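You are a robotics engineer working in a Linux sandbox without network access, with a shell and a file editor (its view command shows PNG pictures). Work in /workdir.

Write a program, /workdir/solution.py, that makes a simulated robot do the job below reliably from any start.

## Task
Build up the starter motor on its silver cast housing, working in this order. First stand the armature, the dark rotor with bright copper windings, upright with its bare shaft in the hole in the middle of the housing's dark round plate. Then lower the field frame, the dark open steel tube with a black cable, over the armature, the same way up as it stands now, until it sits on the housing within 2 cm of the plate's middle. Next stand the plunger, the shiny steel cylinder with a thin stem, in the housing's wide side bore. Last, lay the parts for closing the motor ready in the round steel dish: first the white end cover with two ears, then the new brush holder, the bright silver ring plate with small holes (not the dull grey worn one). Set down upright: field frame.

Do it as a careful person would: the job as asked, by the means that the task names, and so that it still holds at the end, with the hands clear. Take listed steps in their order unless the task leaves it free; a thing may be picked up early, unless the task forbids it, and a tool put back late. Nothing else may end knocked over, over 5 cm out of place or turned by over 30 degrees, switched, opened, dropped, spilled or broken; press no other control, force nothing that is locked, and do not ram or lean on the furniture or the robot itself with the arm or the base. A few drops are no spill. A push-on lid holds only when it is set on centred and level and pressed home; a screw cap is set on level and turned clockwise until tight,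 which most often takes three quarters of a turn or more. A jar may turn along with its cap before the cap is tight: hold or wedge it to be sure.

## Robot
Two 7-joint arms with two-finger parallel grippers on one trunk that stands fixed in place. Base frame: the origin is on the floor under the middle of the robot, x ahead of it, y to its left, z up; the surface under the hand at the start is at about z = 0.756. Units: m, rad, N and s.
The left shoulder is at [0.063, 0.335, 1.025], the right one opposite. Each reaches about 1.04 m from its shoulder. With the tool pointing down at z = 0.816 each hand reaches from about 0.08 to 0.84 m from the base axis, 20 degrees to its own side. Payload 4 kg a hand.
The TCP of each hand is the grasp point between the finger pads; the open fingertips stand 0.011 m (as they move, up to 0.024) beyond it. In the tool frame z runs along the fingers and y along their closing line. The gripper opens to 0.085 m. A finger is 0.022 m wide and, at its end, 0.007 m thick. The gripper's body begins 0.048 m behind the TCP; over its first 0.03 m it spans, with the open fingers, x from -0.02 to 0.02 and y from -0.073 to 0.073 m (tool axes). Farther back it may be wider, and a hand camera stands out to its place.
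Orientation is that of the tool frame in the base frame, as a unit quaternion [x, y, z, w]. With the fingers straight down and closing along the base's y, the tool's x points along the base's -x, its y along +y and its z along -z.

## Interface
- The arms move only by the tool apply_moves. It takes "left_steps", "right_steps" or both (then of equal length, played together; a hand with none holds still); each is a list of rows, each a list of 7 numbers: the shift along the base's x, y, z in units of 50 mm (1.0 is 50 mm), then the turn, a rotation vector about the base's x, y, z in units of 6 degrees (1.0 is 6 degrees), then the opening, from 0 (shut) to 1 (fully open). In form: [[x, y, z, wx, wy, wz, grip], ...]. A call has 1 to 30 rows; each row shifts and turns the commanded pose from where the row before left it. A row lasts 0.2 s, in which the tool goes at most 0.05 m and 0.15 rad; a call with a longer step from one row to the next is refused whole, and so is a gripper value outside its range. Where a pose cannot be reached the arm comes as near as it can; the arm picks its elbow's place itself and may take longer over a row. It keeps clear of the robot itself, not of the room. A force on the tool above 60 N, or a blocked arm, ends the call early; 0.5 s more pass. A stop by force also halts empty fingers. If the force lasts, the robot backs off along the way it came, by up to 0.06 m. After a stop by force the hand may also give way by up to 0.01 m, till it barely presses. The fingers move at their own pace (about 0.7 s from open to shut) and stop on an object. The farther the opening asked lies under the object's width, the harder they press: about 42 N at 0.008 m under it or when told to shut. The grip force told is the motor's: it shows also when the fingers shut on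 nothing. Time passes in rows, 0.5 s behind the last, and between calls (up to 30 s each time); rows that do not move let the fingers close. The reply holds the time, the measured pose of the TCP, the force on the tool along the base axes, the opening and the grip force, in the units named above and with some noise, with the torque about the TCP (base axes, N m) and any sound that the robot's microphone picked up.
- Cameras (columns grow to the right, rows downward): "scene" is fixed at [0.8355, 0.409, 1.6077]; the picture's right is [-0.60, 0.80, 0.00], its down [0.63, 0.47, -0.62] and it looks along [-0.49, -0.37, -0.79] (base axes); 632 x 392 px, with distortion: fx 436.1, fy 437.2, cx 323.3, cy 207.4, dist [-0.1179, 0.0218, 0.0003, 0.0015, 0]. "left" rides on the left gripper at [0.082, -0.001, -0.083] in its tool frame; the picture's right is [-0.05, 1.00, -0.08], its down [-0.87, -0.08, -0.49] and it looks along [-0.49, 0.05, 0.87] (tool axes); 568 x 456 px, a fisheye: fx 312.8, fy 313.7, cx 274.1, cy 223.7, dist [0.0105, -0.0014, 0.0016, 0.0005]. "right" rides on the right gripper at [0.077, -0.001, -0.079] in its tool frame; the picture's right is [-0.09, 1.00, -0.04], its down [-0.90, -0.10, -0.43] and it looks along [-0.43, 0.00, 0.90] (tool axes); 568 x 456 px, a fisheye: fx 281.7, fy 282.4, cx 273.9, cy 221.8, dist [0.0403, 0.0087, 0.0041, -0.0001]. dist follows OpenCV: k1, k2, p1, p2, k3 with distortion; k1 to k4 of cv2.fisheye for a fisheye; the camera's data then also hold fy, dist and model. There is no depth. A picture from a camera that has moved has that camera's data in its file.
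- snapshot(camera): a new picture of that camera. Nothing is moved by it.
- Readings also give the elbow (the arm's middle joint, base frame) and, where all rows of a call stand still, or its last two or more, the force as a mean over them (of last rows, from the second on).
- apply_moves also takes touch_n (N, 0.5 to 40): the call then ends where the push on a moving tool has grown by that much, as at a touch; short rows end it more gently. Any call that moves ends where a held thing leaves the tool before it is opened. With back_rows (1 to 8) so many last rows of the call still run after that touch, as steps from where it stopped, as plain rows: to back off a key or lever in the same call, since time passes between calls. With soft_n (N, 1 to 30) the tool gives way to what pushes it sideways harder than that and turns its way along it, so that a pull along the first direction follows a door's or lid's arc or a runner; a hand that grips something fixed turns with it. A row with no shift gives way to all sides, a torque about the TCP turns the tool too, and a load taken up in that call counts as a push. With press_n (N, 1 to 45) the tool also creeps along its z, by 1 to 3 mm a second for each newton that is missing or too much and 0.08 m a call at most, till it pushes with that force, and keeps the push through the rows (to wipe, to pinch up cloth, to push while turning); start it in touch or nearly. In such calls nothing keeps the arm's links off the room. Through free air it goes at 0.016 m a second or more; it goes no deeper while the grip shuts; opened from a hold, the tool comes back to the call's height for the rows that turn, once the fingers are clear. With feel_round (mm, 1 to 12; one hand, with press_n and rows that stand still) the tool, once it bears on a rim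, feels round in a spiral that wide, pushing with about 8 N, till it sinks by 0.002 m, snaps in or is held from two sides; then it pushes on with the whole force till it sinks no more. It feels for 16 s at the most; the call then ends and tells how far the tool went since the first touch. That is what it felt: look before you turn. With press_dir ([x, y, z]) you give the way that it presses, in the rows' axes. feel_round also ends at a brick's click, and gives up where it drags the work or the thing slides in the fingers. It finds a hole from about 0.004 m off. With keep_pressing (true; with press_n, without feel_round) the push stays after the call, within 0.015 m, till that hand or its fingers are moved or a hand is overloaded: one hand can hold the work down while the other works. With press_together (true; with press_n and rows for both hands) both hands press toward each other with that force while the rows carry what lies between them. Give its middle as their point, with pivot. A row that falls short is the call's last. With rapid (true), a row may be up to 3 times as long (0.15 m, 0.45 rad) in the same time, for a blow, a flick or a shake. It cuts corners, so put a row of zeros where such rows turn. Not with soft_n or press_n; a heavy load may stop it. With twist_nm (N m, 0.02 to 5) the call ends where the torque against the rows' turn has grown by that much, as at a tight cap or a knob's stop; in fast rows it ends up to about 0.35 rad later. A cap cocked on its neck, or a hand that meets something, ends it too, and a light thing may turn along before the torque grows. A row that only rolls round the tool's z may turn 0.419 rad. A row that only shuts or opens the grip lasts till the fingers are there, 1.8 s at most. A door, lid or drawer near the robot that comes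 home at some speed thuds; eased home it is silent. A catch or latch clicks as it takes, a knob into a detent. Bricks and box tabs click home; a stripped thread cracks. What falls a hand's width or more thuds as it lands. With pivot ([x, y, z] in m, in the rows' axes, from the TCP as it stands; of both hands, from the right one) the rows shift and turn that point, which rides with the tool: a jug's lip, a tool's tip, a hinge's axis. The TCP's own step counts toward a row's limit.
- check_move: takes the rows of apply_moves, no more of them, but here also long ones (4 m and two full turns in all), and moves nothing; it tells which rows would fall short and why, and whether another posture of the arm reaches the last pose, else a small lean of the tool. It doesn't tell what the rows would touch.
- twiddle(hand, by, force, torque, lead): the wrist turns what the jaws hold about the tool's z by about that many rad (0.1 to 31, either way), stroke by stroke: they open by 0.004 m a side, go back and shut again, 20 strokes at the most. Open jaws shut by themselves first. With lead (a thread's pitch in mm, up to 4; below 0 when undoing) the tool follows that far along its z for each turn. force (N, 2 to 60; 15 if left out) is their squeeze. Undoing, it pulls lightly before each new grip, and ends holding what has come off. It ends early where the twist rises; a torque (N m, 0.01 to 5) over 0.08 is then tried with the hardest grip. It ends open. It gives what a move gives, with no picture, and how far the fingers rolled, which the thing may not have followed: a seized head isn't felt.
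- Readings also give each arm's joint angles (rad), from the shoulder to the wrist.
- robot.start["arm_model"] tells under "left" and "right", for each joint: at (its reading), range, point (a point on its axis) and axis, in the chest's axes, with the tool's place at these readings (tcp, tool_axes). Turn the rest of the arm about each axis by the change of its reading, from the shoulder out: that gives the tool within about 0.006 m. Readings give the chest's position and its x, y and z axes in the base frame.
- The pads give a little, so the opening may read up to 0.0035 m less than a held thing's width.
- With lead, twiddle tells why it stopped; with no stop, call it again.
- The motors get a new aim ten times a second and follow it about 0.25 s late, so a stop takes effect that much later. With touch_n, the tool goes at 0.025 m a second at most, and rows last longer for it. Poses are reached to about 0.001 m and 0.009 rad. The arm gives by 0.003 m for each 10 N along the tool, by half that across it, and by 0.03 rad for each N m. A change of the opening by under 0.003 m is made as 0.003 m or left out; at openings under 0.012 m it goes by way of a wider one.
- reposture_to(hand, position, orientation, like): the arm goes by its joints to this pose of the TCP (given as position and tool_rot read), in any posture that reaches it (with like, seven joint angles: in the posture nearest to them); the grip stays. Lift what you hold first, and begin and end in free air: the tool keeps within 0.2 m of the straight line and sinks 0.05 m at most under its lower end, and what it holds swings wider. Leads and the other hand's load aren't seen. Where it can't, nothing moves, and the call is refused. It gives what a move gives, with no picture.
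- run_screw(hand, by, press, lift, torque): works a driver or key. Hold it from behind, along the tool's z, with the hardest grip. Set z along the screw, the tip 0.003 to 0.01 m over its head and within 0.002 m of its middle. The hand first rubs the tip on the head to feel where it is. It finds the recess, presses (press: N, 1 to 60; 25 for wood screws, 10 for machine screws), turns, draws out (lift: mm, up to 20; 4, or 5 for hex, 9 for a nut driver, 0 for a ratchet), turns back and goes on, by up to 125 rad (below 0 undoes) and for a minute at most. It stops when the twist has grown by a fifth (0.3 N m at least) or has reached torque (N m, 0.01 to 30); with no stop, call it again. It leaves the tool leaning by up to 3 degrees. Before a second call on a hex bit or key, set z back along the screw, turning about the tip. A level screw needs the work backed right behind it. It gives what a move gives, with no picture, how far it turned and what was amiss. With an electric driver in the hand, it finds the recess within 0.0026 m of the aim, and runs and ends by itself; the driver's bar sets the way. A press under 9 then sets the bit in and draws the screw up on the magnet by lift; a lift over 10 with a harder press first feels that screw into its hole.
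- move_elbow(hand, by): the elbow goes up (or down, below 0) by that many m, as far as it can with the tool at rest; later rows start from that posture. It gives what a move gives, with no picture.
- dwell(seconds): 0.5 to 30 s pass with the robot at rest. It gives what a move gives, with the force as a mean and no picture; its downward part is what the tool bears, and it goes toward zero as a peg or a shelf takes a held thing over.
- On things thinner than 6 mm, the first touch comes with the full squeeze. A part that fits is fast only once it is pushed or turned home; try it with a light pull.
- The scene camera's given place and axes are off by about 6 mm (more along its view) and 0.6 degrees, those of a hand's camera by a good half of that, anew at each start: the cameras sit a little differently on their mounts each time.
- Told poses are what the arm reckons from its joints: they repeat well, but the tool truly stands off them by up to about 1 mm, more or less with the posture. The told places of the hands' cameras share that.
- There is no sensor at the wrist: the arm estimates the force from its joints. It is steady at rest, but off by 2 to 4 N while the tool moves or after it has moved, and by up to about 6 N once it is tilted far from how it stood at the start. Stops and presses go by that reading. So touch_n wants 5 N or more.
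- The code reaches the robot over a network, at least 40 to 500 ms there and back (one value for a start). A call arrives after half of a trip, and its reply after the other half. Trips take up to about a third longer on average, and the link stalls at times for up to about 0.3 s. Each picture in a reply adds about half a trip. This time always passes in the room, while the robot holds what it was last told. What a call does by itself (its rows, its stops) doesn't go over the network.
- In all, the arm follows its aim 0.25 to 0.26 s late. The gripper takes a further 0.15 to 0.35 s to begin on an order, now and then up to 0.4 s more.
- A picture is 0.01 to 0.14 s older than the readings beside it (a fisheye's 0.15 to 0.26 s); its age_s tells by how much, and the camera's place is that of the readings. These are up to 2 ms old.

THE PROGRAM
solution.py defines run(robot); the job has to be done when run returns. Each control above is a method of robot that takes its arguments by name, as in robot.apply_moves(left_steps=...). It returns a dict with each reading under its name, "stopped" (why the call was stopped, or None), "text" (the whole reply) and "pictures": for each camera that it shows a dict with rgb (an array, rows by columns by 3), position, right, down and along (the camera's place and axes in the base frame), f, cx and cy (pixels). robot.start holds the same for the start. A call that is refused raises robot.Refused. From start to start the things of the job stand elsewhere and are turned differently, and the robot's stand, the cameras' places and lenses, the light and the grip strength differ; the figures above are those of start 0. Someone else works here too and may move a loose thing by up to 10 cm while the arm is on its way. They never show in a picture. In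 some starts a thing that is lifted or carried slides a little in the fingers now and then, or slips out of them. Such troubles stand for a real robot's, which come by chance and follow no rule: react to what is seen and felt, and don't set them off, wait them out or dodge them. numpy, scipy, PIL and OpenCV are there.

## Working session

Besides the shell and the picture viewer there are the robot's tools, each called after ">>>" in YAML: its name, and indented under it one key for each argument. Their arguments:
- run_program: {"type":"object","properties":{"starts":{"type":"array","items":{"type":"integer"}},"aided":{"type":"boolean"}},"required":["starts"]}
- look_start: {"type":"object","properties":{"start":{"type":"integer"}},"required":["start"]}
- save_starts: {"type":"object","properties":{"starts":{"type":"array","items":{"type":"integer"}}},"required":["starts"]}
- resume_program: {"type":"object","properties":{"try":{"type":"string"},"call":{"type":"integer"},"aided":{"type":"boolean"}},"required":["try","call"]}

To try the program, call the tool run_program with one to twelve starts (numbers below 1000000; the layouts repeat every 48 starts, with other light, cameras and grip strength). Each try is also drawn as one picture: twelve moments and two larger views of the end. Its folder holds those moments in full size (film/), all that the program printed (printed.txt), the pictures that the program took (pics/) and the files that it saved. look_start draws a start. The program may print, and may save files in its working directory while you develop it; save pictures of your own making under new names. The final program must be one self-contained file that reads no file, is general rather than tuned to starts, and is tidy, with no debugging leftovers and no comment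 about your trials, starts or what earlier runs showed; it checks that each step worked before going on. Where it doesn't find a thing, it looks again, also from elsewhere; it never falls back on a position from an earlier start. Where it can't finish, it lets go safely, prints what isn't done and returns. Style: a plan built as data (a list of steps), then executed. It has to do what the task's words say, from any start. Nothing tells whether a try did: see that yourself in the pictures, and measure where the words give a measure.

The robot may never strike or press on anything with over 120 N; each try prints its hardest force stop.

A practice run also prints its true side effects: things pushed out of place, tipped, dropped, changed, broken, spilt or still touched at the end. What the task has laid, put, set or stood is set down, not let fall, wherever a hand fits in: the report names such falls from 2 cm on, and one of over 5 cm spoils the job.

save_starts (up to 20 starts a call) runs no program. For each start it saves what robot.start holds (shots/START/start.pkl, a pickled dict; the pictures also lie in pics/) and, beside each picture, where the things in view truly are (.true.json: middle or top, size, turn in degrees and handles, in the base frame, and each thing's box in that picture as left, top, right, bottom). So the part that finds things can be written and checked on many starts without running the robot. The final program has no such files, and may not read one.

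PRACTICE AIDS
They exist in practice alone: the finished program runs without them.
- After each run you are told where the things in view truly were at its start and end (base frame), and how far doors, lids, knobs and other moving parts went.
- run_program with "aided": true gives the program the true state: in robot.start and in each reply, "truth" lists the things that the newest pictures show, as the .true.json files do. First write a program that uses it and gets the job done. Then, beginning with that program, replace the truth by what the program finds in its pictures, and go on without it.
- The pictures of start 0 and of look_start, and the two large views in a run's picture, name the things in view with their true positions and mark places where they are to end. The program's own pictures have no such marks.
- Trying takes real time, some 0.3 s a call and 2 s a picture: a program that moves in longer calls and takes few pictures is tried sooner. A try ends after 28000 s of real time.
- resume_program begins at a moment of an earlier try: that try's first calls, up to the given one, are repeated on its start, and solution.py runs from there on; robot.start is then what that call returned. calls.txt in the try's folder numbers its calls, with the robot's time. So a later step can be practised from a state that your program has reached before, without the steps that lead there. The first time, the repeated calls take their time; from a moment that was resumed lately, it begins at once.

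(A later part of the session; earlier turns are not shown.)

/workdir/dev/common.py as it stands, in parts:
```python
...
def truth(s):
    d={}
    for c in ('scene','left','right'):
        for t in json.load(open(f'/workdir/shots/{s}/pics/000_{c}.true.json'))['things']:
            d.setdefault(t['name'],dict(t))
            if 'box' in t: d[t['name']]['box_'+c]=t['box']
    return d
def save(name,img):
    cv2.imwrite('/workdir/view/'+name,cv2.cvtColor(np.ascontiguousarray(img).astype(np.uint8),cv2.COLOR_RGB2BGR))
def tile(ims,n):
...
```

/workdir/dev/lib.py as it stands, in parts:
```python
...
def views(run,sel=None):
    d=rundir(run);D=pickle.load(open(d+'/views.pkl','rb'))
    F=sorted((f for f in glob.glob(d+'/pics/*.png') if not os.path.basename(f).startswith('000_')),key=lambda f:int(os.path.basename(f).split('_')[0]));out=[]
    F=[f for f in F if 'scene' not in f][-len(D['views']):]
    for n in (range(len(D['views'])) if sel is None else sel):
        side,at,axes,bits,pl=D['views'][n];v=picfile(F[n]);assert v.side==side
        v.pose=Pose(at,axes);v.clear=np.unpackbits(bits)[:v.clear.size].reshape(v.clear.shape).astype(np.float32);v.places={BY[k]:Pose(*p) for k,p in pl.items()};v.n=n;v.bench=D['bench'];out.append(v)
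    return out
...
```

```bash
cd /workdir/dev && head -c 29000 p4_job.py
```

```text
# ---------------------------------------------------------------- the plan

ALL_ROUND = tuple(range(0, 360, 15))


@dataclass(frozen=True)
class Grip:
    """A way to take a part, in mm and degrees.

    The fingers cross the part's axis at height, where it is width across, and reach depth beyond it.
    They lean from its axis by pitch and may come from any of the sides round it; cost ranks the grips.
    """
    height: float
    width: float
    depth: float
    pitch: float = 0
    sides: tuple = ALL_ROUND
    cost: float = 0

    @property
    def opening(self):
        return min((self.width + 28) * MM, Hand.OPEN)

    def fits(self, width):
        return abs(width / MM - self.width) < 4

    def tool(self, side):
        """The tool's pose in the part's frame."""
        crossing = Pose(self.height * MM * UP, attitude(side, self.pitch))
        return Pose(crossing.along(self.depth * MM - fingertip_reach(self.width * MM)), crossing.axes)


@dataclass(frozen=True)
class Step:
    """One part to be brought to its seat, in mm and degrees.

    It is to rest with its foot level above the bench and aside from the seat's axis, tipped by tip
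    and turned about its own axis by one of spins. It is lowered from stroke above that; the other
    hand watches if it is a close fit, and a pilot is what has to find a hole first. Where it sticks
    more than proud above its rest, it is shifted by nudge. Once let go, it may be off by slack and lean
    by play. With fork, it has to be balanced between two prongs that come from that thing. Its cable
    may be caught under snag.
    """
    words: str
    part: Shape
    seat: Shape
    grips: tuple
    level: float
    stroke: float
    proud: float
    nudge: float
    slack: float
    play: float
    aside: float = 0
    tip: float = 0
    spins: tuple = ALL_ROUND
    close_fit: bool = False
    pilot: Shape = None
    fork: Shape = None
    snag: Shape = None

    def postures(self):
        """The ways in which the part may be turned at its goal, as poses in that goal's frame."""
        faces = [Pose(0 * UP)] + ([Pose(self.part.height * UP, attitude(0))] if self.part.flips else [])
        return [face @ Pose(0 * UP, turn(UP, spin)) for face in faces for spin in self.spins]

    def goal(self, places, posture):
        seat = places[self.seat].at
        across = Pose(seat, turn(UP, bearing(places[self.fork].at - seat) if self.fork else -60))
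        return across @ Pose(np.array([self.aside, 0, self.level]) * MM, turn([0, 1, 0], self.tip)) @ posture

    def goal_near(self, places, pose):
        """The goal with the part turned as little as can be from this pose."""
        goal = max((self.goal(places, posture) for posture in self.postures()), key=lambda goal: goal.z @ pose.z)
        return Pose(goal.at, swing(pose.z, goal.z) @ pose.axes)

    def error(self, places):
        """How far the part is off its goal, as a multiple of what is allowed."""
        pose = places[self.part]
        goal = self.goal_near(places, pose)
        return max(length(pose.at - goal.at) / MM / self.slack, angle_between(pose.z, goal.z) / self.play)


PLAN = [
    Step("stand the armature in the hole of the housing's plate", ARMATURE, PLATE,
         grips=(Grip(184, 31.6, 10), Grip(185, 31.6, 7, -25, cost=2),
                Grip(118, 57, 14, -55, cost=3), Grip(118, 57, 14, -75, cost=3)),
         level=40, stroke=48, proud=4.5, nudge=0.6, slack=12, play=6, close_fit=True, pilot=SHAFT),
    Step("lower the field frame over the armature", FRAME, PLATE,
         grips=(Grip(105, 77, 10, -48, (*range(-50, 51, 10), *range(160, 201, 10))),
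                Grip(116, 77, 10, -33, (*range(-40, 41, 10), *range(140, 221, 10)), cost=1)),
         level=82, stroke=180, proud=3, nudge=1, slack=15, play=8, close_fit=True, snag=COVER),
    Step("stand the plunger in the side bore", PLUNGER, BORE,
         grips=tuple(Grip(71, 22.6, depth, way * pitch, (0, 180), cost=0.5 * (way > 0))
                     for depth, pitch in ((1.4, 45), (3, 55), (4.6, 65), (6.2, 75)) for way in (-1, 1)),
         level=18.5, stroke=68, proud=4, nudge=1, slack=8, play=8, spins=(0, 180), close_fit=True, fork=PLATE),
    Step("lay the end cover in the dish", COVER, DISH,
         grips=(Grip(31, 36, 6, 0, (0, 90, 180, 270)), Grip(33, 36, 2.5, -20, cost=1), Grip(33, 36, 1.5, -35, cost=1.5)),
         level=14, stroke=45, proud=6, nudge=3, slack=12, play=8, aside=-21,
         spins=(75, 90, 105, 255, 270, 285)),
    Step("lay the new brush holder in the dish", HOLDER, DISH,
         grips=(Grip(17, 75, 13), Grip(17, 75, 9, -25, cost=2), Grip(7, 74, 7, 180, (0, 90, 180, 270))),
         level=36, stroke=45, proud=12, nudge=3, slack=18, play=28, aside=22, tip=32),
]

SURVEY = [(0.42, 0.20, 1.08, 140, 0), (0.58, 0.06, 1.06, 90, -25), (0.66, 0.15, 1.18, 10, -35),
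          (0.50, 0.15, 1.06, 10, 0), (0.58, 0.42, 1.08, -10, -25), (0.50, 0.45, 1.09, -70, 5),
          (0.45, 0.30, 1.07, -130, 10)]
HOVER = 0.065 * UP
HEADROOM = 25  # mm, for a part that slides or swings in the fingers while it is carried
NUDGES = [size * heading(137.5 * count) for count, size in enumerate((0, 1, 1, 1, 1.5, 1.5, 2, 2))]
ATTEMPTS = 6


# ---------------------------------------------------------------- doing it

class Job:
    """Carries out the steps with both hands."""

    def __init__(self, robot):
        readings = dict(robot.start)
        self.hands = left, right = Hand(robot, "left", readings), Hand(robot, "right", readings)
        left.other, right.other = right, left
        self.scene = Scene(self.hands)
        self.tried = []  # tool poses at which the fingers have gone for a part before

    def travel(self, hand, goal, onward=(), least=0.005):
        """Takes the hand to goal, if a way is free and it can go onward from there; tells whether it did."""
        route = self.scene.route(hand, goal, least)
        if not route or not hand.reaches(*route, *onward):
            return False
        hand.go(*route, speed=0.1 if hand.part else 0.22)
        return True

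    def withdraw(self, *hands):
        for hand in sorted(hands, key=lambda hand: -hand.pose.at[2]):
            if not hand.at_home:
                self.travel(hand, hand.home, least=-0.015)
                hand.unwind()

    # Looking

    def survey(self):
        """Looks the bench over with both hands, calibrates their cameras and finds the things."""
        scene, views = self.scene, []
        for hand in self.hands:
            self.withdraw(hand.other)
            for x, y, z, yaw, pitch in SURVEY:
                hand.go(Pose(np.array([x, hand.sign * y, z]), attitude(-hand.sign * yaw, pitch)), speed=0.24)
                views.append(hand.look())
        offsets, points = adjust_bundle(views)
        for view, offset in zip(views, offsets):
            view.pose = view.told @ small_motion(offset)
        for hand in self.hands:
            hand.correction = small_motion(offsets[[view.side == hand.side for view in views]].mean(0))
        heights = points[np.abs(points[:, 2] - np.median(points[:, 2])) < 0.004, 2]
        scene.bench = np.median(heights)
        chart = Chart(views, *WORK_AREA)
        for shape in SHAPES:
            scene.spot(shape, chart)
        levels = [fit(shape, pose, views, LEVEL, scene.others(shape))[0].at[2]
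                  for shape, pose in scene.places.items() if pose.z[2] > 0.9]
        lift = np.median([scene.bench, *levels]) - scene.bench
        scene.bench += lift
        for shape, pose in scene.others():
            scene.note(shape, fit(shape, pose.shifted(lift * UP), views, on_bench(pose), scene.others(shape))[0])

    def watch(self, hand, target, ways, taken=()):
        """Brings the camera, if it can, to see target well: along one of the level ways, unlike the views taken."""
        options, patch = [], target + 0.02 * heading(np.arange(0, 360, 60))
        for yaw, pitch, distance in product(range(0, 360, 30), (-85, -70, -55, -40, 0, 20), (0.26, 0.32, 0.4, 0.5)):
            pose = hand.aiming(target, attitude(yaw, pitch), distance)
            cost = self.scene.cost(hand, pose, Hand.OPEN)
            if cost < np.inf and pose.at[2] > self.scene.bench + 0.17 and self.scene.room(hand, pose) > 0.025:
                camera = pose @ hand.mount
                blocked = np.any([hidden(*thing, patch, camera.at) for thing in self.scene.places.items()], 0)
                askew = min(length(camera.z - unit(way - UP)) for way in ways)
                cost += sum(5 for view in taken if length(view.pose.at - camera.at) < 0.12)
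                options.append((cost + 8 * distance + 4 * askew ** 2 + 4 * blocked.mean(), pose))
        hand.opening = Hand.OPEN
        for _, pose in sorted(options, key=lambda option: option[0])[:12]:
            if self.travel(hand, pose):
                return

    def search(self, shape, loose=()):
        """Looks for a missing thing: where it was last, then round about."""
        scene, free = self.scene, [hand for hand in self.hands if not hand.part]
        last = scene.missed[shape].along(shape.height / 2)[:2] if shape in scene.missed else np.mean(WORK_AREA, 0)
        patches = sorted(product((0.42, 0.68, 0.9), np.linspace(-0.54, 0.54, 5)), key=lambda at: length(at - last))
        for middle in np.array([last, *patches[:8 if shape in scene.missed else None]]):
            hand, views = min(free, key=lambda hand: length(hand.shoulder[:2] - middle)), []
            self.withdraw(*(other for other in free if other is not hand))
            for way in heading(bearing(hand.shoulder[:2] - middle) + np.array([-90, 0, 90])):
                self.watch(hand, np.append(middle, scene.bench + 0.05), [0.6 * way], views)
                views.append(hand.look())
            if scene.spot(shape, Chart(views, middle - 0.24, middle + 0.24), loose):
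                return
        raise Trouble(f"the {shape.name} is nowhere to be seen")

    def confirm(self, shape, views):
        """Makes sure that the thing is still where it was noted, and notes its place more exactly."""
        before = self.scene.places[shape]
        pose, share = fit(shape, before, views, on_bench(before), self.scene.others(shape))
        if share < LIKELY:
            self.scene.forget(*(HOUSING if shape in HOUSING else [shape]))
            raise Trouble(f"the {shape.name} is not where it was")
        self.scene.note(shape, pose)

    def views_of(self, shape):
        """New views from the hands that are at work, brought in line with where this thing is noted."""
        views = [hand.look() for hand in self.hands if not hand.at_home]
        self.scene.anchor(views, shape)
        return views

    def measure_hold(self, hand, views):
        """Finds how the part sits in the fingers now: it may have slid or swung between them."""
        tool, part = hand.pose, hand.load
        swings = np.degrees(0.012 / hand.part.height) * np.arange(-6, 7)
        found = []
        for slide, angle in product((0, 0.006, 0.012, 0.018), np.unique(swings.clip(-30, 30))):
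            start = part.turned(turn(tool.axes[:, 1], angle), tool.at).shifted(-slide * UP)
            pose, share = fit(hand.part, start, views, PINCHED, self.scene.others(hand.part), tool.axes)
            found.append((share - 4 * length(pose.at - part.at), pose))
        share, pose = max(found, key=lambda item: item[0])
        if share > LIKELY:
            hand.hold = tool.inverse() @ pose

    def seatings(self, step):
        """The poses that the part may have taken in its seat."""
        goal = step.goal_near(self.scene.places, self.scene.missed.get(step.part, Pose(0 * UP)))
        shifts = [] if step.close_fit else 0.007 * heading(np.arange(0, 360, 60))
        poses = leanings(goal, goal.along(step.part.height / 4), (7, 14))
        return [pose.shifted(shift) for pose in poses for shift in (0, *shifts)]

    # Choosing

    def placings(self, step, hand, hold, opening):
        """The postures in which the hand can bring the part, held so, to its seat; the best first."""
        scene, options = self.scene, []
        later = [scene.places[shape].along(shape.height / 2)[:2] for other in PLAN[PLAN.index(step) + 1:]
                 for shape in (other.part, other.seat) if shape in scene.places and shape is not step.seat]
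        skip = (step.part,) if step.close_fit else (step.part, step.seat)
        for posture in step.postures():
            goal = step.goal(scene.places, posture)
            tool = goal @ hold.inverse()
            cost = scene.cost(hand, tool, opening, skip, 0.75 * step.part.weight)
            if cost < np.inf and hand.strain(tool.shifted((step.stroke + HEADROOM) * MM * UP)).max() < 1:
                cost += 12 * tool.axes[2, 1] ** 2
                if later and step.part.lumps:
                    overhang = cdist(later, goal.balls(step.part.lumps)[:, :2]).min(1)
                    cost += 12 * np.sum(np.maximum(1 - overhang / 0.13, 0) ** 2)
                options.append((cost, posture))
        return sorted(options, key=lambda option: option[0])

    def grips(self, step):
        """Hand, grip, tool pose on the part and posture at its seat, for all ways to do the step; the best first."""
        place, options = self.scene.places[step.part], []
        for hand, grip in product(self.hands, step.grips):
            for tool in map(grip.tool, grip.sides):
                cost = grip.cost + self.scene.cost(hand, place @ tool, grip.opening, (step.part,), step.part.weight)
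                cost += sum(3 for pose in self.tried if pose.near(place @ tool, 0.02, 12))
                if cost < np.inf and hand.strain((place @ tool).shifted(HOVER)).max() < 1:
                    options += [(cost + more, hand, grip, tool, posture)
                                for more, posture in self.placings(step, hand, tool.inverse(), grip.opening)[:3]]
        return [option[1:] for option in sorted(options, key=lambda option: option[0])]

    # Handling

    def approach(self, step):
        """Brings a hand to above the part; gives the hand, its grip and the tool's pose on the part."""
        self.withdraw(*self.hands)
        for hand, grip, tool, posture in self.grips(step)[:30]:
            take, put = self.scene.places[step.part] @ tool, step.goal(self.scene.places, posture) @ tool
            hover, hand.opening = take.shifted(HOVER), grip.opening
            if self.travel(hand, hover, onward=(take, hover, put.shifted(step.stroke * MM * UP), put)):
                return hand, grip, tool
        raise Trouble(f"neither hand can take the {step.part.name} where it is")

    def take(self, step):
        hand, grip, tool = self.approach(step)
        self.confirm(step.part, [hand.look()])
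        goal, hand.grip = self.scene.places[step.part] @ tool, grip
        self.tried.append(goal)
        self.scene.forget(step.part)
        hand.go(goal.shifted(0.75 * HOVER), speed=0.06)
        if hand.feel(goal, force=10):
            raise Trouble(f"the fingers met something on their way to the {step.part.name}")
        hand.go(goal, speed=0.02)
        hand.set_opening((grip.width + 6) * MM)
        hand.set_opening((grip.width - 15) * MM)
        if not grip.fits(hand.width):
            raise Trouble(f"the fingers did not close on the {step.part.name}")
        hand.hold = hand.pose.inverse() @ self.scene.missed[step.part]
        hand.go(hand.pose.shifted(0.03 * UP), speed=0.025)
        hand.part, hand.source = step.part, self.scene.missed.pop(step.part)
        if not hand.holds:
            raise Trouble(f"the {step.part.name} did not come along")
        return hand

    def centre(self, hand, goal, tolerance):
        """Brings the foot of the held part to goal, correcting what the arm misses by."""
        hand.go(goal @ hand.hold.inverse(), speed=0.04)
        for _ in range(5):
            miss = (goal.at - hand.load.at) * [1, 1, 0]
            if length(miss) < tolerance:
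                break
            hand.go(hand.pose.shifted(miss), speed=0.02)

    def sight(self, step, hand):
        """Measures anew where the seat is and how the part is held over it."""
        views = [hand.look()] + ([hand.other.look()] if step.close_fit else [])
        self.confirm(step.seat, views)
        self.scene.anchor(views, step.seat)
        self.measure_hold(hand, views)
        if step.pilot:
            axes = turn(UP, bearing(hand.load.at - views[1].pose.at))
            pose, share = fit(step.pilot, hand.load, views[1:], SIDEWAYS, self.scene.others(step.part), axes)
            if share > LIKELY:
                hand.hold = hand.pose.inverse() @ pose

    def line_up(self, step, hand, posture):
        """Brings the held part to straight above its goal, by sight; gives that goal.

        A part that keeps swinging back when it is righted is left as it hangs.
        """
        for righting in (True, True, False):
            self.sight(step, hand)
            goal, part = step.goal(self.scene.places, posture), hand.load
            over = Pose(goal.at + step.stroke * MM * UP, goal.axes if righting else part.axes)
            if hand.feel(over @ hand.hold.inverse(), force=12):  # it hangs lower in the fingers than it seemed
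                hand.hold = hand.pose.inverse() @ hand.load.at_height(over.at[2] - 6 * MM)
            self.centre(hand, over, 0.5 * MM if step.close_fit else MM)
            if part.near(goal.at_height(part.at[2]), 0.005, 1.5 if step.close_fit else 4):
                break
        return goal

    def bring(self, step, hand):
        """Carries the held part to above its seat; gives the posture that it has there."""
        for _, posture in self.placings(step, hand, hand.hold, hand.grip.opening):
            tool = step.goal(self.scene.places, posture) @ hand.hold.inverse()
            if self.travel(hand, tool.shifted((step.stroke + HEADROOM) * MM * UP), onward=[tool]):
                if not hand.grip.fits(hand.width):
                    break
                hand.claims = [tool, tool.shifted(HOVER)]
                return posture
        self.set_back(hand)
        raise Trouble(f"the {step.part.name} could not be brought to the {step.seat.name} as it was held")

    def lower(self, hand, level):
        """Lowers the held part till it rests; gives how far its foot is above level then."""
        for above, speed in ((6 * MM, 0.02), (-8 * MM, 0.006)):
            way = hand.load.at[2] - level - above
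            if way > 0 and hand.feel(hand.pose.shifted(-way * UP), 6, speed):
                return hand.load.at[2] - level
        raise Trouble(f"the {hand.part.name} finds nothing to rest on")

    def lean_in(self, hand, over):
        """Finds the hole under a held shaft: leant, so that its low edge dips in and the hole's wall centres it.

        It leans and slides along the fingers' closing line, the one way in which it cannot swing between them.
        """
        ways = heading(bearing(hand.pose.axes[:, 1]) + np.array([0, 180]))
        leans = [(way, over.turned(turn(np.cross(UP, way), 11), over.at).shifted(-2.5 * MM * way)) for way in ways]
        way, leant = min(leans, key=lambda lean: self.scene.cost(hand, lean[1] @ hand.hold.inverse(), hand.width))
        self.centre(hand, leant, 0.5 * MM)
        hand.feel(hand.pose.shifted(-12 * MM * UP), 6, speed=0.006)
        hand.go(hand.pose.shifted(7 * MM * way), speed=0.006)
        hand.go(over.at_height(hand.load.at[2] - MM) @ hand.hold.inverse(), speed=0.03)

    def put(self, step, hand):
        posture = self.bring(step, hand)
        goal = step.goal(self.scene.places, posture)
        if step.close_fit:
            self.watch(hand.other, (hand.load.at + goal.at) / 2, np.outer((1, -1), hand.pose.axes[:, 1]))
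        for tries, nudge in enumerate(NUDGES):
            outside = hand.load.at[2] > goal.at[2] + 0.85 * step.stroke * MM
            if outside:
                goal = self.line_up(step, hand, posture)
            else:
                self.measure_hold(hand, self.views_of(step.seat))
            axes = hand.load.axes if outside or tries % 3 else goal.axes
            aim = Pose(goal.at + step.nudge * MM * nudge, axes).at_height(hand.load.at[2])
            if outside and step.pilot:
                self.lean_in(hand, aim)
            elif tries:
                self.centre(hand, aim, 0.5 * MM)
            if self.lower(hand, goal.at[2]) < step.proud * (1 if tries < 5 else 2.5) * MM:
                return
            hand.go(hand.pose.shifted(8 * MM * UP), speed=0.02)
        raise Trouble(f"the {step.part.name} does not go down into its seat")

    def balance(self, step, hand):
        """Sets the part down anew till it stays up between eased fingers, each time more to where it sank."""
        squeeze, across = hand.opening, hand.pose.axes[:, 1]
        goal = step.goal_near(self.scene.places, hand.load)
        for _ in range(10):
            self.centre(hand, goal.shifted(6 * MM * UP), 0.4 * MM)
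            self.lower(hand, goal.at[2])
            before = hand.look()
            hand.set_opening(hand.width + 7 * MM, rows=9)
            sag = before.drift(hand.look(), hand.load.along(0.8 * step.part.height), step.part.radius) @ across
            if abs(sag) < 2.2 * MM:
                return
            hand.set_opening(squeeze)
            goal = goal.shifted(((hand.load.at - goal.at) @ across / 2 + 0.7 * MM * np.sign(sag)) * across)

    def release(self, hand):
        """Opens the fingers, first by a little, and lifts them clear."""
        if hand.part:
            self.scene.missed[hand.part] = hand.load
        opening, hand.part, hand.grip, hand.claims = max(hand.grip.opening, hand.width + 0.02), None, None, []
        hand.set_opening(hand.width + 0.004)
        hand.set_opening(opening)
        hand.go(hand.pose.shifted(HOVER), speed=0.06)

    def set_back(self, hand):
        """Sets the held part down where it came from."""
        self.withdraw(hand.other)
        self.travel(hand, (hand.source @ hand.hold.inverse()).shifted(HOVER), least=-0.015)
        self.lower(hand, hand.source.at[2])
        self.release(hand)

    def unsnag(self, step):
        """Sets the snag a little aside if it stands on the part's cable, which would carry it off."""
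        cable = self.scene.places[step.part].balls(step.part.lumps)[:, :3]
        away = min((self.scene.places[step.snag].at - cable) * [1, 1, 0], key=length)
        if length(away) < step.snag.radius + 0.008:
            hand = self.take(next(other for other in PLAN if other.part is step.snag))
            hand.source = hand.source.shifted((step.snag.radius + 0.02) * unit(away) - away)
            self.set_back(hand)
            self.search(step.snag)

    def find(self, step):
        """Finds whatever has gone missing."""
        held = [hand.part for hand in self.hands]
        for shape in (*HOUSING, *self.scene.missed, step.seat):
            if shape is not step.part and shape not in self.scene.places:
                self.search(shape)
        if step.part not in (*self.scene.places, *held):
            self.search(step.part, self.seatings(step))

    def attempt(self, step):
        self.withdraw(*(hand for hand in self.hands if not hand.part))
        if step.snag and step.part in self.scene.places:
            self.unsnag(step)
        hand = next((hand for hand in self.hands if hand.part), None) or self.take(step)
        self.put(step, hand)
        if step.fork:
            self.balance(step, hand)
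        self.release(hand)
        self.scene.settle(step.part, self.views_of(step.seat), loose=self.seatings(step), least=LIKELY)

    def carry_out(self, step):
        """Works at the step till the part is neatly in its seat or, after some attempts, in it at all."""
        for count in range(ATTEMPTS + 1):
            try:
                self.find(step)
                if step.part in self.scene.places and step.error(self.scene.places) < (1 if count < 3 else 3):
                    self.scene.seats[step.part] = step.seat
                    return
                if count < ATTEMPTS:
                    self.attempt(step)
            except Trouble as trouble:
                print(f"{step.words}: {trouble}")
                for hand in self.hands:
                    if hand.grip and not hand.holds:
                        self.release(hand)
                    elif hand.part and hand.part is not step.part:
                        self.set_back(hand)
        raise Trouble(f"it did not work in {ATTEMPTS} attempts")

    def clear(self):
        """Sets down what is still held and takes the hands away."""
        for hand in self.hands:
            if hand.part:
                self.set_back(hand)
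        self.withdraw(*self.hands)


def run(robot):
    job, open_steps = Job(robot), list(PLAN)
    try:
        job.survey()
        while open_steps:
            job.carry_out(open_steps[0])
            print("done:", open_steps.pop(0).words)
    except Trouble as trouble:
        print("giving up:", trouble)
    try:
        job.clear()
    except Trouble as trouble:
        print("the hands are not clear:", trouble)
    for step in open_steps:
        print("not done:", step.words)
```

```bash
cd /workdir/dev && tail -c +29001 p4_job.py; echo ------; cat p9_debug.py; cat sum.sh moves.sh resume.sh build.sh
```

```text
------


# ---- development logging
import pickle, time as _time, traceback
np.set_printoptions(precision=1, suppress=True, linewidth=200)
_LOG = open('log.txt', 'w'); _D = {'views': [], 'job': None}
def _log(*a):
    j = _D['job']; print(f"{j.hands[0].readings['t']:6.1f}" if j else '', *a, file=_LOG, flush=True)
def _p(p): return f"{p.at*1000} z{p.z*57.3} x{bearing(p.axes[:,0]):.0f}"
_N = {'armature': 'armature', 'field frame': 'field frame', 'plunger': 'solenoid plunger', 'end cover': 'end cover', 'brush holder': 'brush holder', 'dish': 'steel parts dish', 'housing': 'field frame seat', 'side bore': 'drive housing'}
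def _truth(*shapes):
    T = {t['name']: t for t in _D['job'].hands[0].readings.get('truth', [])}
    for s in shapes:
        if _N[s.name] in T: _log('      TRUTH', *[v for k, v in T[_N[s.name]].items() if k in ('name', 'centre', 'top', 'yaw', 'tilt', 'foot_top_z')])
def _wrap(owner, name, after=None, before=None):
    f = getattr(owner, name, None) if owner else globals().get(name)
    if f is None: return
    def g(*a, **k):
        if before: before(*a, **k)
        t = _time.process_time(); r = f(*a, **k); _D['dt'] = _time.process_time() - t
        if after: after(r, *a, **k)
        return r
    setattr(owner, name, g) if owner else globals().__setitem__(name, g)
_FITS = []
def _shares(shape):
    s = sorted((round(q, 2) for sh, q in _FITS if sh is shape), reverse=True)[:6]; _FITS.clear(); return s
def _look(v, h):
    v.n = len(_D['views']); j = _D['job']
    _D['views'].append((v, {s.name: (p.at, p.axes) for s, p in j.scene.others()}))
    _log('   look', v.n, h.side)
def _play(r, h, rows, **k):
    snd = [h.readings.pop(x) for x in list(h.readings) if 'sound' in x or 'heard' in x]
    _log('      ', h.side[0], len(rows), 'T' if k else ' ', _p(h.pose), 'F', h.read('wrist_force'), f'w{h.width*1000:.1f} e{length(h.joints(h.pose)[0]-h.read("elbow"))*100:.0f}/{(h.read("elbow")[2]-.756)*100:.0f}', ('foot ' + _p(h.pose @ h.hold)) if h.part else '', ('touch' if 'as was asked' in r else r) if r else '', *snd)
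_wrap(Job, '__init__', lambda r, j, robot: _D.update(job=j))
_wrap(None, 'fit', lambda r, sh, *a, **k: _FITS.append((sh, r[1])))
_wrap(None, 'adjust_bundle', lambda r, V: _log('bundle', len(r[1]), r[0][:7].mean(0)*1000, r[0][7:].mean(0)*1000))
_wrap(Hand, 'look', _look)
_wrap(View, 'drift', lambda r, *a: (_log('   drift', r * 1000), _truth(PLUNGER)))
_wrap(Hand, 'play', _play)
_wrap(Hand, 'reaches', lambda r, h, *g: r or _log('   NOREACH', h.side, _p(g[-1]), h.strain(g[-1])*100, _D['why'][:260]))
_wrap(Scene, 'route', lambda r, s, h, g, *a: r or _log('   NOROUTE', h.side, _p(g)))
_wrap(Job, 'survey', lambda r, j: _log('bench', j.scene.bench))
_wrap(Job, 'search', None, lambda j, sh, *a: _log('SEARCH', sh.name))
_wrap(Job, 'confirm', lambda r, j, sh, *a: (_log('   confirm', sh.name, _shares(sh), (j.scene.places[sh].at - _D['b'].at)*1000), _truth(sh)), lambda j, sh, *a: (_FITS.clear(), _D.update(b=j.scene.places[sh])))
_wrap(Job, 'measure_hold', lambda r, j, h, v: (_log('   hold', _p(_D['b']), '->', _p(h.hold), _shares(h.part)), _truth(h.part)), lambda j, h, v: (_FITS.clear(), _D.update(b=h.hold)))
_wrap(Job, 'sight', lambda r, j, st, h: st.pilot and _log('   pilot', h.load.at*1000 - (h.pose @ _D['h']).at*1000, _shares(SHAFT), 'seat', j.scene.places[PLATE].at*1000))
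_wrap(Job, 'measure_hold', lambda r, j, h, v: _D.update(h=h.hold))
_wrap(Hand, 'unwind', lambda r, h: _log('   look unwind', h.side, _D['q'].astype(int), np.degrees(h.read('joint angles')).astype(int)), lambda h: _D.update(q=np.degrees(h.read('joint angles'))))
_wrap(Scene, 'settle', lambda r, s, sh, *a, **k: (_log('settle', sh.name, r and _p(s.places[sh]), _shares(sh), f"{_D['dt']:.1f}s"), _truth(sh)), lambda *a, **k: _FITS.clear())
_wrap(Step, 'error', lambda r, st, pl: r < 6 and _log('ERROR', st.part.name, round(r, 2)))
def _save(j, st):
    n = PLAN.index(st); _log('STEP', n, st.part.name, 'call', _D['calls'])
    pickle.dump(dict(bench=j.scene.bench, free=j.scene.free, places={s.name: (p.at, p.axes) for s, p in j.scene.others()}, corr=[(h.correction.at, h.correction.axes) for h in j.hands], model=j.hands[0].readings['arm_model'], t=j.hands[0].readings['t']), open(f'state{n}.pkl', 'wb'))
_wrap(Job, 'carry_out', None, _save)
_wrap(Job, 'approach', lambda r, j, st: _log('GRIP', st.part.name, r[0].side, r[1].height, r[1].pitch, _p(j.scene.places[st.part] @ r[2]), f"{_D['dt']:.1f}s"))
_wrap(Trouble, '__init__', lambda r, e, *a: _log('TROUBLE', *a, *[h.load.at * 1000 for h in _D['job'].hands if h.part], [round(q, 2) for _, q in _FITS[-1:]]))
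_run = run
class _Counted:
    def __init__(s, r): s._r = r; _D['calls'] = 0
    def __getattr__(s, n):
        f = getattr(s._r, n)
        if n in ('start', 'Refused'): return f
        def g(**k): _D['calls'] += 1; r = f(**k); _D['why'] = ' '.join(str(r.get('text')).split()); return r
        return g
def run(robot):
    try:
        _run(_Counted(robot))
    except Exception:
        _log(traceback.format_exc()); print(traceback.format_exc()[-600:])
    finally:
        _log('END')
        pickle.dump({'bench': _D['job'].scene.bench, 'views': [(v.side, v.pose.at, v.pose.axes, np.packbits(v.clear > .5), pl) for v, pl in _D['views']]}, open('views.pkl', 'wb'))
#!/bin/sh
# sum.sh RUN_startS : key lines
grep -v '^ *[0-9.]* *[lr] ' /workdir/runs/$1/log.txt | awk '/bench/{p=1} p' | grep -v "look${2:-\\|TRUTH}" | sed 's/  */ /g; s/\[ /[/g' | cut -c1-150
#!/bin/sh
# moves.sh RUN t0 t1
awk -v a=$2 -v b=$3 '$1>=a && $1<=b' /workdir/runs/$1/log.txt | sed 's/  */ /g; s/\[ /[/g; s/ \([lr] [0-9]* T*\) *\[.* F\(.*foot\)/ \1 F\2/' | cut -c1-150
#!/bin/sh
# resume.sh RUN step laststep
cd /workdir/dev; ./build.sh p9_debug.py x_resume.py; echo "_STATE, _LAST = '/workdir/runs/$1/state$2.pkl', $3" >> ../solution.py; grep "STEP $2" ../runs/$1/log.txt
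#!/bin/sh
cd /workdir/dev
cat p1_core.py p2_vision.py p3_arms.py p4_job.py $1 $2 > /workdir/solution.py
python3 -c "exec(open('/workdir/solution.py').read().split('# ---- development')[0])" && wc -l /workdir/solution.py
```

```bash
cd /workdir/dev && ./moves.sh 035_start106 300 345; ls ../runs/035_start106; ls ../runs/035_start106/pics | tail -30 | head -30; ls ../runs/035_start106/film; grep -n "31[0-9]\." ../runs/035_start106/calls.txt | cut -c1-250
```

```text
 302.4 l 9 [546.3 -3. 931.4] z[17.1 -43.6 -33.1] x-69 F [-1.7 -1.4 0.9] w50.8 e23/53 
 302.4 look 29 left
 302.4 look 30 right
 302.4 settle plunger [552.9 -17.4 786.5] z[-0.4 -0.5 57.3] x-68 [0.77, 0.76, 0.59, 0.59, 0.56, 0.55] 0.3s
 302.4 TRUTH solenoid plunger [0.553, -0.018, 0.836] -67.0 0 [0.786, 0.886]
 302.4 ERROR plunger 0.23
 302.4 STEP 3 end cover call 142
 308.4 r 18 [387.9 -534.8 1134.6] z[-0. -0.2 -57.3] x-0 F [-1.7 0.8 -0.4] w85.1 e2/68 
 309.6 look unwind right [-16 9 19 79 -3 90 35] [-20 9 14 79 -2 90 34]
 314.3 l 19 [389.9 535.8 1134.6] z[-0.1 0. -57.3] x-0 F [0.1 -2.1 1.1] w50.8 e4/68 
 314.3 look unwind left [-55 12 -31 77 6 91 25] [-55 12 -31 77 6 91 25]
 317.7 l 13 [484.7 436.5 954.3] z[3.5 6. -56.9] x-12 F [-1.1 0.3 -0.9] w63.6 e7/66 stopped in row 10 (left hand): the force on the tool passed its lim
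 317.7 TROUBLE stopped in row 10 (left hand): the force on the tool passed its limit at 92 N (the readings are from after the stop); the commanded pos
 320.9 l 11 [389.7 536.8 1136.7] z[0.1 -1.4 -57.3] x-0 F [-0.8 0.4 0.7] w64.5 e3/68 
 320.9 look unwind left [-53 12 -27 77 4 92 27] [-53 12 -27 77 4 92 27]
 324.7 l 13 [487.5 427.1 879.4] z[-0.1 0. -57.3] x-15 F [-0.3 -0.7 -0.3] w64.5 e8/63 
 324.7 GRIP end cover left 31 0 [488.1 427.7 814. ] z[0. 0. -57.3] x-15 0.3s
 324.7 look 31 left
 324.7 confirm end cover [0.84] [-0. -1.2 -0. ]
 324.7 TRUTH end cover [0.488, 0.427, 0.786] 165.0 0 [0.767, 0.805]
 326.7 l 5 [488.1 427.3 862.7] z[-0.2 0. -57.3] x-15 F [0.1 -1.1 2.1] w64.5 e8/62 
 330.0 l 13 T [488.3 425.2 814.1] z[0.2 0.1 -57.3] x-15 F [0. 0. 1.5] w64.5 e8/60 
 331.3 l 3 [488.1 427.2 814.7] z[0.1 -0.4 -57.3] x-15 F [-0.3 -0.9 -0.6] w64.5 e8/60 
 333.8 l 4 [488.3 427.3 814.8] z[0.1 -0.4 -57.3] x-15 F [-0.2 -0.8 -0.8] w42.5 e8/60 
 335.9 l 4 [488.3 427.3 814.8] z[0.1 -0.4 -57.3] x-15 F [-0.6 -1.1 -0.5] w36.1 e8/60 
 338.5 l 10 [488.6 427. 844.3] z[0.1 -0.2 -57.3] x-15 F [-1. 0.8 -0.8] w36.1 e8/61 
 342.9 l 17  F [-0.2 0.5 -1.9] w36.1 e6/65 foot [448. 264.4 850.1] z[-0. -0.2 57.3] x-165 
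 342.9 look 32 left
 342.9 confirm dish [0.75] [-1. 0.1 0. ]
 342.9 TRUTH steel parts dish [0.459, 0.246, 0.788] -77.0 0 [0.767, 0.809]
 342.9 hold [-0.1 0.6 48.2] z[0.2 0.3 -57.3] x180 -> [-0.2 -0.1 48.1] z[0. 0.3 -57.3] x180 [0.69, 0.69, 0.48, 0.46, 0.41, 0.38]
 342.9 TRUTH end cover [0.448, 0.265, 0.87] -165.0 0 [0.851, 0.889]
calls.txt
film
film.png
log.txt
pics
printed.txt
solution.py
state0.pkl
state1.pkl
state2.pkl
state3.pkl
state4.pkl
views.pkl
129_left.json
129_left.png
130_right.json
130_right.png
140_left.json
140_left.png
154_left.json
154_left.png
155_right.json
155_right.png
167_left.json
167_left.png
169_left.json
169_left.png
173_left.json
173_left.png
174_right.json
174_right.png
187_left.json
187_left.png
198_left.json
198_left.png
207_left.json
207_left.png
213_left.json
213_left.png
223_left.json
223_left.png
232_left.json
232_left.png
00_0s.png
01_24s.png
02_44s.png
03_82s.png
04_99s.png
05_126s.png
06_151s.png
07_190s.png
08_227s.png
09_289s.png
10_343s.png
11_410s.png
147:147 314.3 s apply_moves
148:148 314.8 s check_move
149:149 317.7 s apply_moves
150:150 318.0 s check_move
```

```bash
cd /workdir/dev && cat lib.py common.py mock.py; python3 -c "
import common
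for s in (10,):
    for t in common.truth(s).values() if isinstance(common.truth(s),dict) else common.truth(s): print(t)
" | cut -c1-260
```

```text
from common import *
exec(''.join(open(f'/workdir/dev/{n}.py').read() for n in('p1_core','p2_vision','p3_arms','p4_job')))
import time,sys
np.set_printoptions(precision=1,suppress=True,linewidth=200)
BY={s.name:s for s in SHAPES}
def rundir(run): return '/workdir/runs/'+run if '_' in str(run) else glob.glob(f'/workdir/runs/{int(run):03d}_*')[0]
def picfile(f,corr=None):
    side=f[:-4].split('_')[-1]
    p=json.load(open(f[:-4]+'.json'));p['rgb']=cv2.imread(f)[...,::-1]
    return View(p,side,corr[side] if corr else None)
def pic(run,n,corr=None): return picfile(glob.glob(f'{rundir(run)}/pics/{n:03d}_*.png')[0],corr)
def views(run,sel=None):
    d=rundir(run);D=pickle.load(open(d+'/views.pkl','rb'))
    F=sorted((f for f in glob.glob(d+'/pics/*.png') if not os.path.basename(f).startswith('000_')),key=lambda f:int(os.path.basename(f).split('_')[0]));out=[]
    F=[f for f in F if 'scene' not in f][-len(D['views']):]
    for n in (range(len(D['views'])) if sel is None else sel):
        side,at,axes,bits,pl=D['views'][n];v=picfile(F[n]);assert v.side==side
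        v.pose=Pose(at,axes);v.clear=np.unpackbits(bits)[:v.clear.size].reshape(v.clear.shape).astype(np.float32);v.places={BY[k]:Pose(*p) for k,p in pl.items()};v.n=n;v.bench=D['bench'];out.append(v)
    return out
def P_(p): return f"{p.at*1000} z{p.z*57.3} x{bearing(p.axes[:,0]):.0f}"
def overlay(v,items,k=3,half=None,others=(),gam=.7,at=None):
    im=cv2.resize((255*(v.rgb/255)**gam*(1-(1-v.clear[...,None])*[0,.25,.25])).astype(np.uint8),None,fx=k,fy=k,interpolation=cv2.INTER_CUBIC)
    for sh,pose in items:
        pts,_,_,tone=outline(sh,pose,v.pose.at);ok=in_sight(pts,v,[*items,*others])
        for p,t in zip(v.project(pts)[ok],tone[ok]): cv2.circle(im,tuple(np.round((p+.5)*k-.5).astype(int).tolist()),1 if k>1 else 0,{1:(0,255,0),-1:(255,0,0),0:(0,200,255)}[int(t)],-1)
    if half:
        c=np.round(v.project(items[0][1].along(items[0][0].height*.6) if at is None else at)*k).astype(int);im=np.pad(im,((half*k,)*2,(half*k,)*2,(0,0)));c=np.clip(c,0,[v.rgb.shape[1]*k,v.rgb.shape[0]*k]);im=im[c[1]:c[1]+2*half*k,c[0]:c[0]+2*half*k].copy()
    cv2.putText(im,f"{getattr(v,'n','')} {v.side}",(5,16),0,.5,(255,255,0),2)
    return im
import pickle, json, glob, os, numpy as np, cv2
def load(s):
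    return pickle.load(open(f'/workdir/shots/{s}/start.pkl','rb'))
def truth(s):
    d={}
    for c in ('scene','left','right'):
        for t in json.load(open(f'/workdir/shots/{s}/pics/000_{c}.true.json'))['things']:
            d.setdefault(t['name'],dict(t))
            if 'box' in t: d[t['name']]['box_'+c]=t['box']
    return d
def save(name,img):
    cv2.imwrite('/workdir/view/'+name,cv2.cvtColor(np.ascontiguousarray(img).astype(np.uint8),cv2.COLOR_RGB2BGR))
def tile(ims,n):
    h=max(i.shape[0] for i in ims); w=max(i.shape[1] for i in ims)
    rows=(len(ims)+n-1)//n
    out=np.zeros((rows*h,n*w,3),np.uint8)
    for k,i in enumerate(ims):
        if i.ndim==2: i=np.dstack([i]*3)
        out[k//n*h:k//n*h+i.shape[0],k%n*w:k%n*w+i.shape[1]]=i
    return out
from lib import *
class Robot:
    class Refused(Exception): pass
    def __init__(s,start): s.start=start;s.r={k:v for k,v in start.items() if k!='pictures'}
    def check_move(s,**k): return {}
    reposture_to=check_move
    def apply_moves(s,left_steps=None,right_steps=None,**k):
        side='left' if left_steps else 'right'
        for row in left_steps or right_steps:
            assert length(row[:3])<=1 and length(row[3:6])*6<=8.59,row
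            s.r[side+'_position']=np.array(s.r[side+'_position'])+.05*np.array(row[:3])
            s.r[side+'_tool_rot']=(Rotation.from_rotvec(np.array(row[3:6])*6,degrees=True)*Rotation.from_quat(s.r[side+'_tool_rot'])).as_quat()
            s.r[side+'_gripper_width']=min(row[6]*.085+.004,.085);s.r['t']+=.2
        h=s.hands[side=='right'];s.r[side+'_elbow']=h.joints(Pose(s.r[side+'_position'],Rotation.from_quat(s.r[side+'_tool_rot']).as_matrix()))[0]
        return dict(s.r,stopped=None)
def world(s):
    T=truth(s)
    if s+48<60:
        for k,v in truth(s+48).items(): T.setdefault(k,v)
    job=Job(Robot(load(s)));job.hands[0].robot.hands=job.hands;sc=job.scene;b=sc.bench=T['drive housing']['foot_top_z'][0]
    at=lambda n:np.array([*T[n].get('centre',T[n].get('top'))[:2],b])
    hy=T['drive housing']['yaw']
    pl=at('drive housing')+.0496*heading(hy+21.6)
    sc.note(PLATE,Pose(pl));sc.note(BORE,Pose(pl+.115*heading(hy+202.2)))
    fy=T['field frame']['yaw'];f=at('field frame')-.009*heading(fy)
    cy=fy-24
    sc.note(FRAME,Pose(f,turn(UP,cy)));sc.note(ARMATURE,Pose(at('armature')))
    sc.note(COVER,Pose(at('end cover'),turn(UP,T['end cover']['yaw'])));sc.note(HOLDER,Pose(at('brush holder')))
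    sc.note(DISH,Pose(at('steel parts dish') if 'steel parts dish' in T else np.array([.37,.42,b])))
    ax=turn(UP,T['solenoid plunger']['yaw']+90)@turn([0,1,0],-90)
    sc.note(PLUNGER,Pose(at('solenoid plunger')+.0113*UP-.05*ax[:,2],ax))
    for h in job.hands: h.look=lambda:None
    return job
def desc(p): return f"{bearing(p.axes[:,0]):4.0f}/{angle_between(p.z,-UP):2.0f}"
if __name__=='__main__':
  for s in map(int,sys.argv[1:]):
    if 'drive housing' not in truth(s): continue
    job=world(s);sc=job.scene;out=f'{s:2d}';t0=time.time()
    for h in job.hands: h.go(h.home)
    try:
        for st in PLAN:
            job.withdraw(*job.hands)
            h,g,tool=job.approach(st);p=sc.places[st.part]@tool
            c=sc.cost(h,p,g.opening,(st.part,),st.part.weight);h.opening=g.opening
            h.go(p);h.part,h.hold,h.grip=st.part,tool.inverse(),g;sc.places.pop(st.part);h.set_opening(g.width*MM)
            c2,spin=job.placings(st,h,h.hold,g.opening)[0];goal=st.goal(sc.places,spin)
            out+=f" | {h.side[0]}{g.pitch:3d} {desc(p)} {c:.1f}>{desc(goal@tool)} {c2:.1f}"
            if st.part is FRAME: out+=f" c{bearing(goal.axes[:,0]):4.0f} t{h.strain(p,16.5)[3]*35.5:.0f}/{h.strain(goal@tool,16.5)[3]*35.5:.0f}"
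            assert job.travel(h,(goal@tool).shifted((st.stroke+HEADROOM)*MM*UP));h.claims=[goal@tool,(goal@tool).shifted(HOVER)]
            if st.close_fit:
                job.watch(h.other,(h.load.at+goal.at)/2,h.pose.axes[:,1],-h.pose.axes[:,1]);out+=f" w{desc(h.other.pose)}"
            h.go(goal@tool)
            if st.close_fit: out+=f" g{sc.room(h.other,h.other.pose)*100:.0f}"
            job.release(h);sc.note(st.part,goal)
        job.withdraw(*job.hands)
    except Trouble as e: out+=' TROUBLE '+str(e)
    print(out,f'{time.time()-t0:.0f}s',flush=True)
def restore(run,n):
    s=int(run.split('start')[1]);S=pickle.load(open(f'{rundir(run)}/state{n}.pkl','rb'))
    job=Job(Robot(load(s%48)));job.hands[0].robot.hands=job.hands;sc=job.scene
    sc.bench,sc.free,sc.places=S['bench'],S['free'],{BY[k]:Pose(*p) for k,p in S['places'].items()}
    for h in job.hands: h.look=lambda:None;h.go(h.home)
    return job
{'name': 'armature', 'centre': [0.548, -0.314, 0.872], 'size': [0.058, 0.058, 0.211], 'yaw': -156.0, 'tilt': 0, 'foot_top_z': [0.767, 0.978], 'box': [127, 167, 164, 244], 'box_scene': [127, 167, 164, 244], 'box_left': [-45, 206, 41, 275], 'box_right': [103, 20
{'name': 'housing bearing bore', 'top': [0.594, -0.126, 0.807], 'size': [0.015, 0.015], 'yaw': -91.0}
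{'name': 'field frame', 'centre': [0.602, 0.248, 0.834], 'size': [0.095, 0.077, 0.135], 'yaw': 85.0, 'tilt': 0, 'foot_top_z': [0.767, 0.902], 'box': [369, 271, 425, 349], 'box_scene': [369, 271, 425, 349], 'box_left': [278, 241, 342, 333], 'box_right': [478, 1
{'name': 'field frame seat', 'top': [0.594, -0.126, 0.849], 'size': [0.084, 0.084], 'yaw': -91.0}
{'name': 'solenoid plunger', 'centre': [0.461, -0.22, 0.778], 'size': [0.023, 0.023, 0.1], 'yaw': -89.0, 'tilt': 90, 'foot_top_z': [0.767, 0.79], 'box': [201, 207, 225, 239], 'box_scene': [201, 207, 225, 239], 'box_left': [45, 141, 67, 197], 'box_right': [204,
{'name': 'plunger bore', 'top': [0.552, -0.018, 0.785], 'size': [0.036, 0.036], 'yaw': -91.0}
{'name': 'end cover', 'centre': [0.488, 0.427, 0.786], 'size': [0.11, 0.084, 0.038], 'yaw': 165.0, 'tilt': 0, 'foot_top_z': [0.767, 0.805], 'box': [470, 285, 516, 327], 'box_scene': [470, 285, 516, 327], 'box_left': [393, 181, 442, 243], 'box_right': [547, 114
{'name': 'screw dish', 'top': [0.459, 0.246, 0.781], 'size': [0.094, 0.094], 'yaw': -77.0}
{'name': 'brush holder', 'centre': [0.467, 0.088, 0.776], 'size': [0.075, 0.075, 0.019], 'yaw': -109.0, 'tilt': 0, 'foot_top_z': [0.767, 0.786], 'box': [318, 242, 353, 273], 'box_scene': [318, 242, 353, 273], 'box_left': [188, 156, 238, 205], 'box_right': [410
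{'name': 'drive housing', 'centre': [0.577, -0.079, 0.81], 'size': [0.209, 0.184, 0.086], 'yaw': -91.0, 'tilt': 0, 'foot_top_z': [0.767, 0.853], 'box': [185, 234, 292, 300], 'box_scene': [185, 234, 292, 300], 'box_left': [64, 188, 173, 289], 'box_right': [255,
{'name': 'steel parts dish', 'centre': [0.459, 0.246, 0.788], 'size': [0.15, 0.146, 0.042], 'yaw': -77.0, 'tilt': 0, 'foot_top_z': [0.767, 0.809], 'box': [374, 237, 446, 297], 'box_scene': [374, 237, 446, 297], 'box_left': [267, 137, 372, 239], 'box_right': [4
{'name': 'number three carbon brush', 'centre': [0.474, 0.108, 0.775], 'moves': 'slides', 'axis': [0.33, 0.94, 0.0], 'now': -0.0, 'shut_open': [0.0, 0.007], 'box_right': [440, 134, 450, 143]}
{'name': 'number four carbon brush', 'centre': [0.447, 0.095, 0.775], 'moves': 'slides', 'axis': [-0.94, 0.33, 0.0], 'now': -0.0, 'shut_open': [0.0, 0.007], 'box': [337, 250, 342, 258], 'box_scene': [337, 250, 342, 258]}
{'name': 'number two carbon brush', 'centre': [0.487, 0.081, 0.775], 'moves': 'slides', 'axis': [0.94, -0.33, 0.0], 'now': -0.0, 'shut_open': [0.0, 0.007], 'box_right': [429, 140, 438, 148]}
{'name': 'number one carbon brush', 'centre': [0.46, 0.068, 0.775], 'moves': 'slides', 'axis': [-0.33, -0.94, 0.0], 'now': -0.0, 'shut_open': [0.0, 0.007], 'box': [327, 251, 332, 259], 'box_scene': [327, 251, 332, 259]}
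{'name': 'field lead', 'centre': [0.647, 0.296, 0.808], 'corners': [[0.686, 0.337, 0.772], [0.686, 0.337, 0.772], [0.627, 0.285, 0.882], [0.627, 0.285, 0.882]], 'top_z': 0.882, 'box': [408, 314, 435, 387], 'box_scene': [408, 314, 435, 387], 'box_left': [332, 2
```

```bash
cd /workdir/dev && grep "317.7" ../runs/035_start106/log.txt | cut -c1-700; cat ../runs/035_start106/printed.txt | cut -c1-600; python3 -c "
from lib import *
V=views('035_start106',[4,5,31])
a=cv2.imread('/workdir/runs/035_start106/film/10_343s.png')[...,::-1]
print(a.shape)
save('a.png',tile([v.rgb for v in V]+[cv2.resize(a,(568,int(568*a.shape[0]/a.shape[1])))],2))
for s in range(60):
    T=truth(s)
    for k,t in T.items():
        if 'pail' in k or 'bucket' in k: print(s,k,t.get('centre'),t.get('size'),t.get('foot_top_z'),'cover',T['end cover']['centre'],'dish',T.get('steel parts dish',{}).get('centre'))
print(set(k for s in range(60) for k in truth(s)))
"
```

```text
 317.7        l 13   [484.7 436.5 954.3] z[  3.5   6.  -56.9] x-12 F [-1.1  0.3 -0.9] w63.6 e7/66  stopped in row 10 (left hand): the force on the tool passed its limit at 92 N (the readings are from after the stop); the commanded pose is now the measured one
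 317.7 TROUBLE stopped in row 10 (left hand): the force on the tool passed its limit at 92 N (the readings are from after the stop); the commanded pose is now the measured one []
done: stand the armature in the hole of the housing's plate
done: lower the field frame over the armature
done: stand the plunger in the side bore
lay the end cover in the dish: stopped in row 10 (left hand): the force on the tool passed its limit at 92 N (the readings are from after the stop); the commanded pose is now the measured one
done: lay the end cover in the dish
done: lay the new brush holder in the dish
(400, 640, 3)
{'number four carbon brush', 'plunger bore', 'housing bearing bore', 'six by eighty-five millimetre hex bolt', 'number one carbon brush', 'field frame', 'shift lever', 'screw dish', 'armature', 'field lead', 'field frame seat', 'steel parts dish', 'end cover', 'brush holder', 'solenoid plunger', 'number three carbon brush', 'nut driver', 'drive housing', 'foil seal', 'number two carbon brush'}
```

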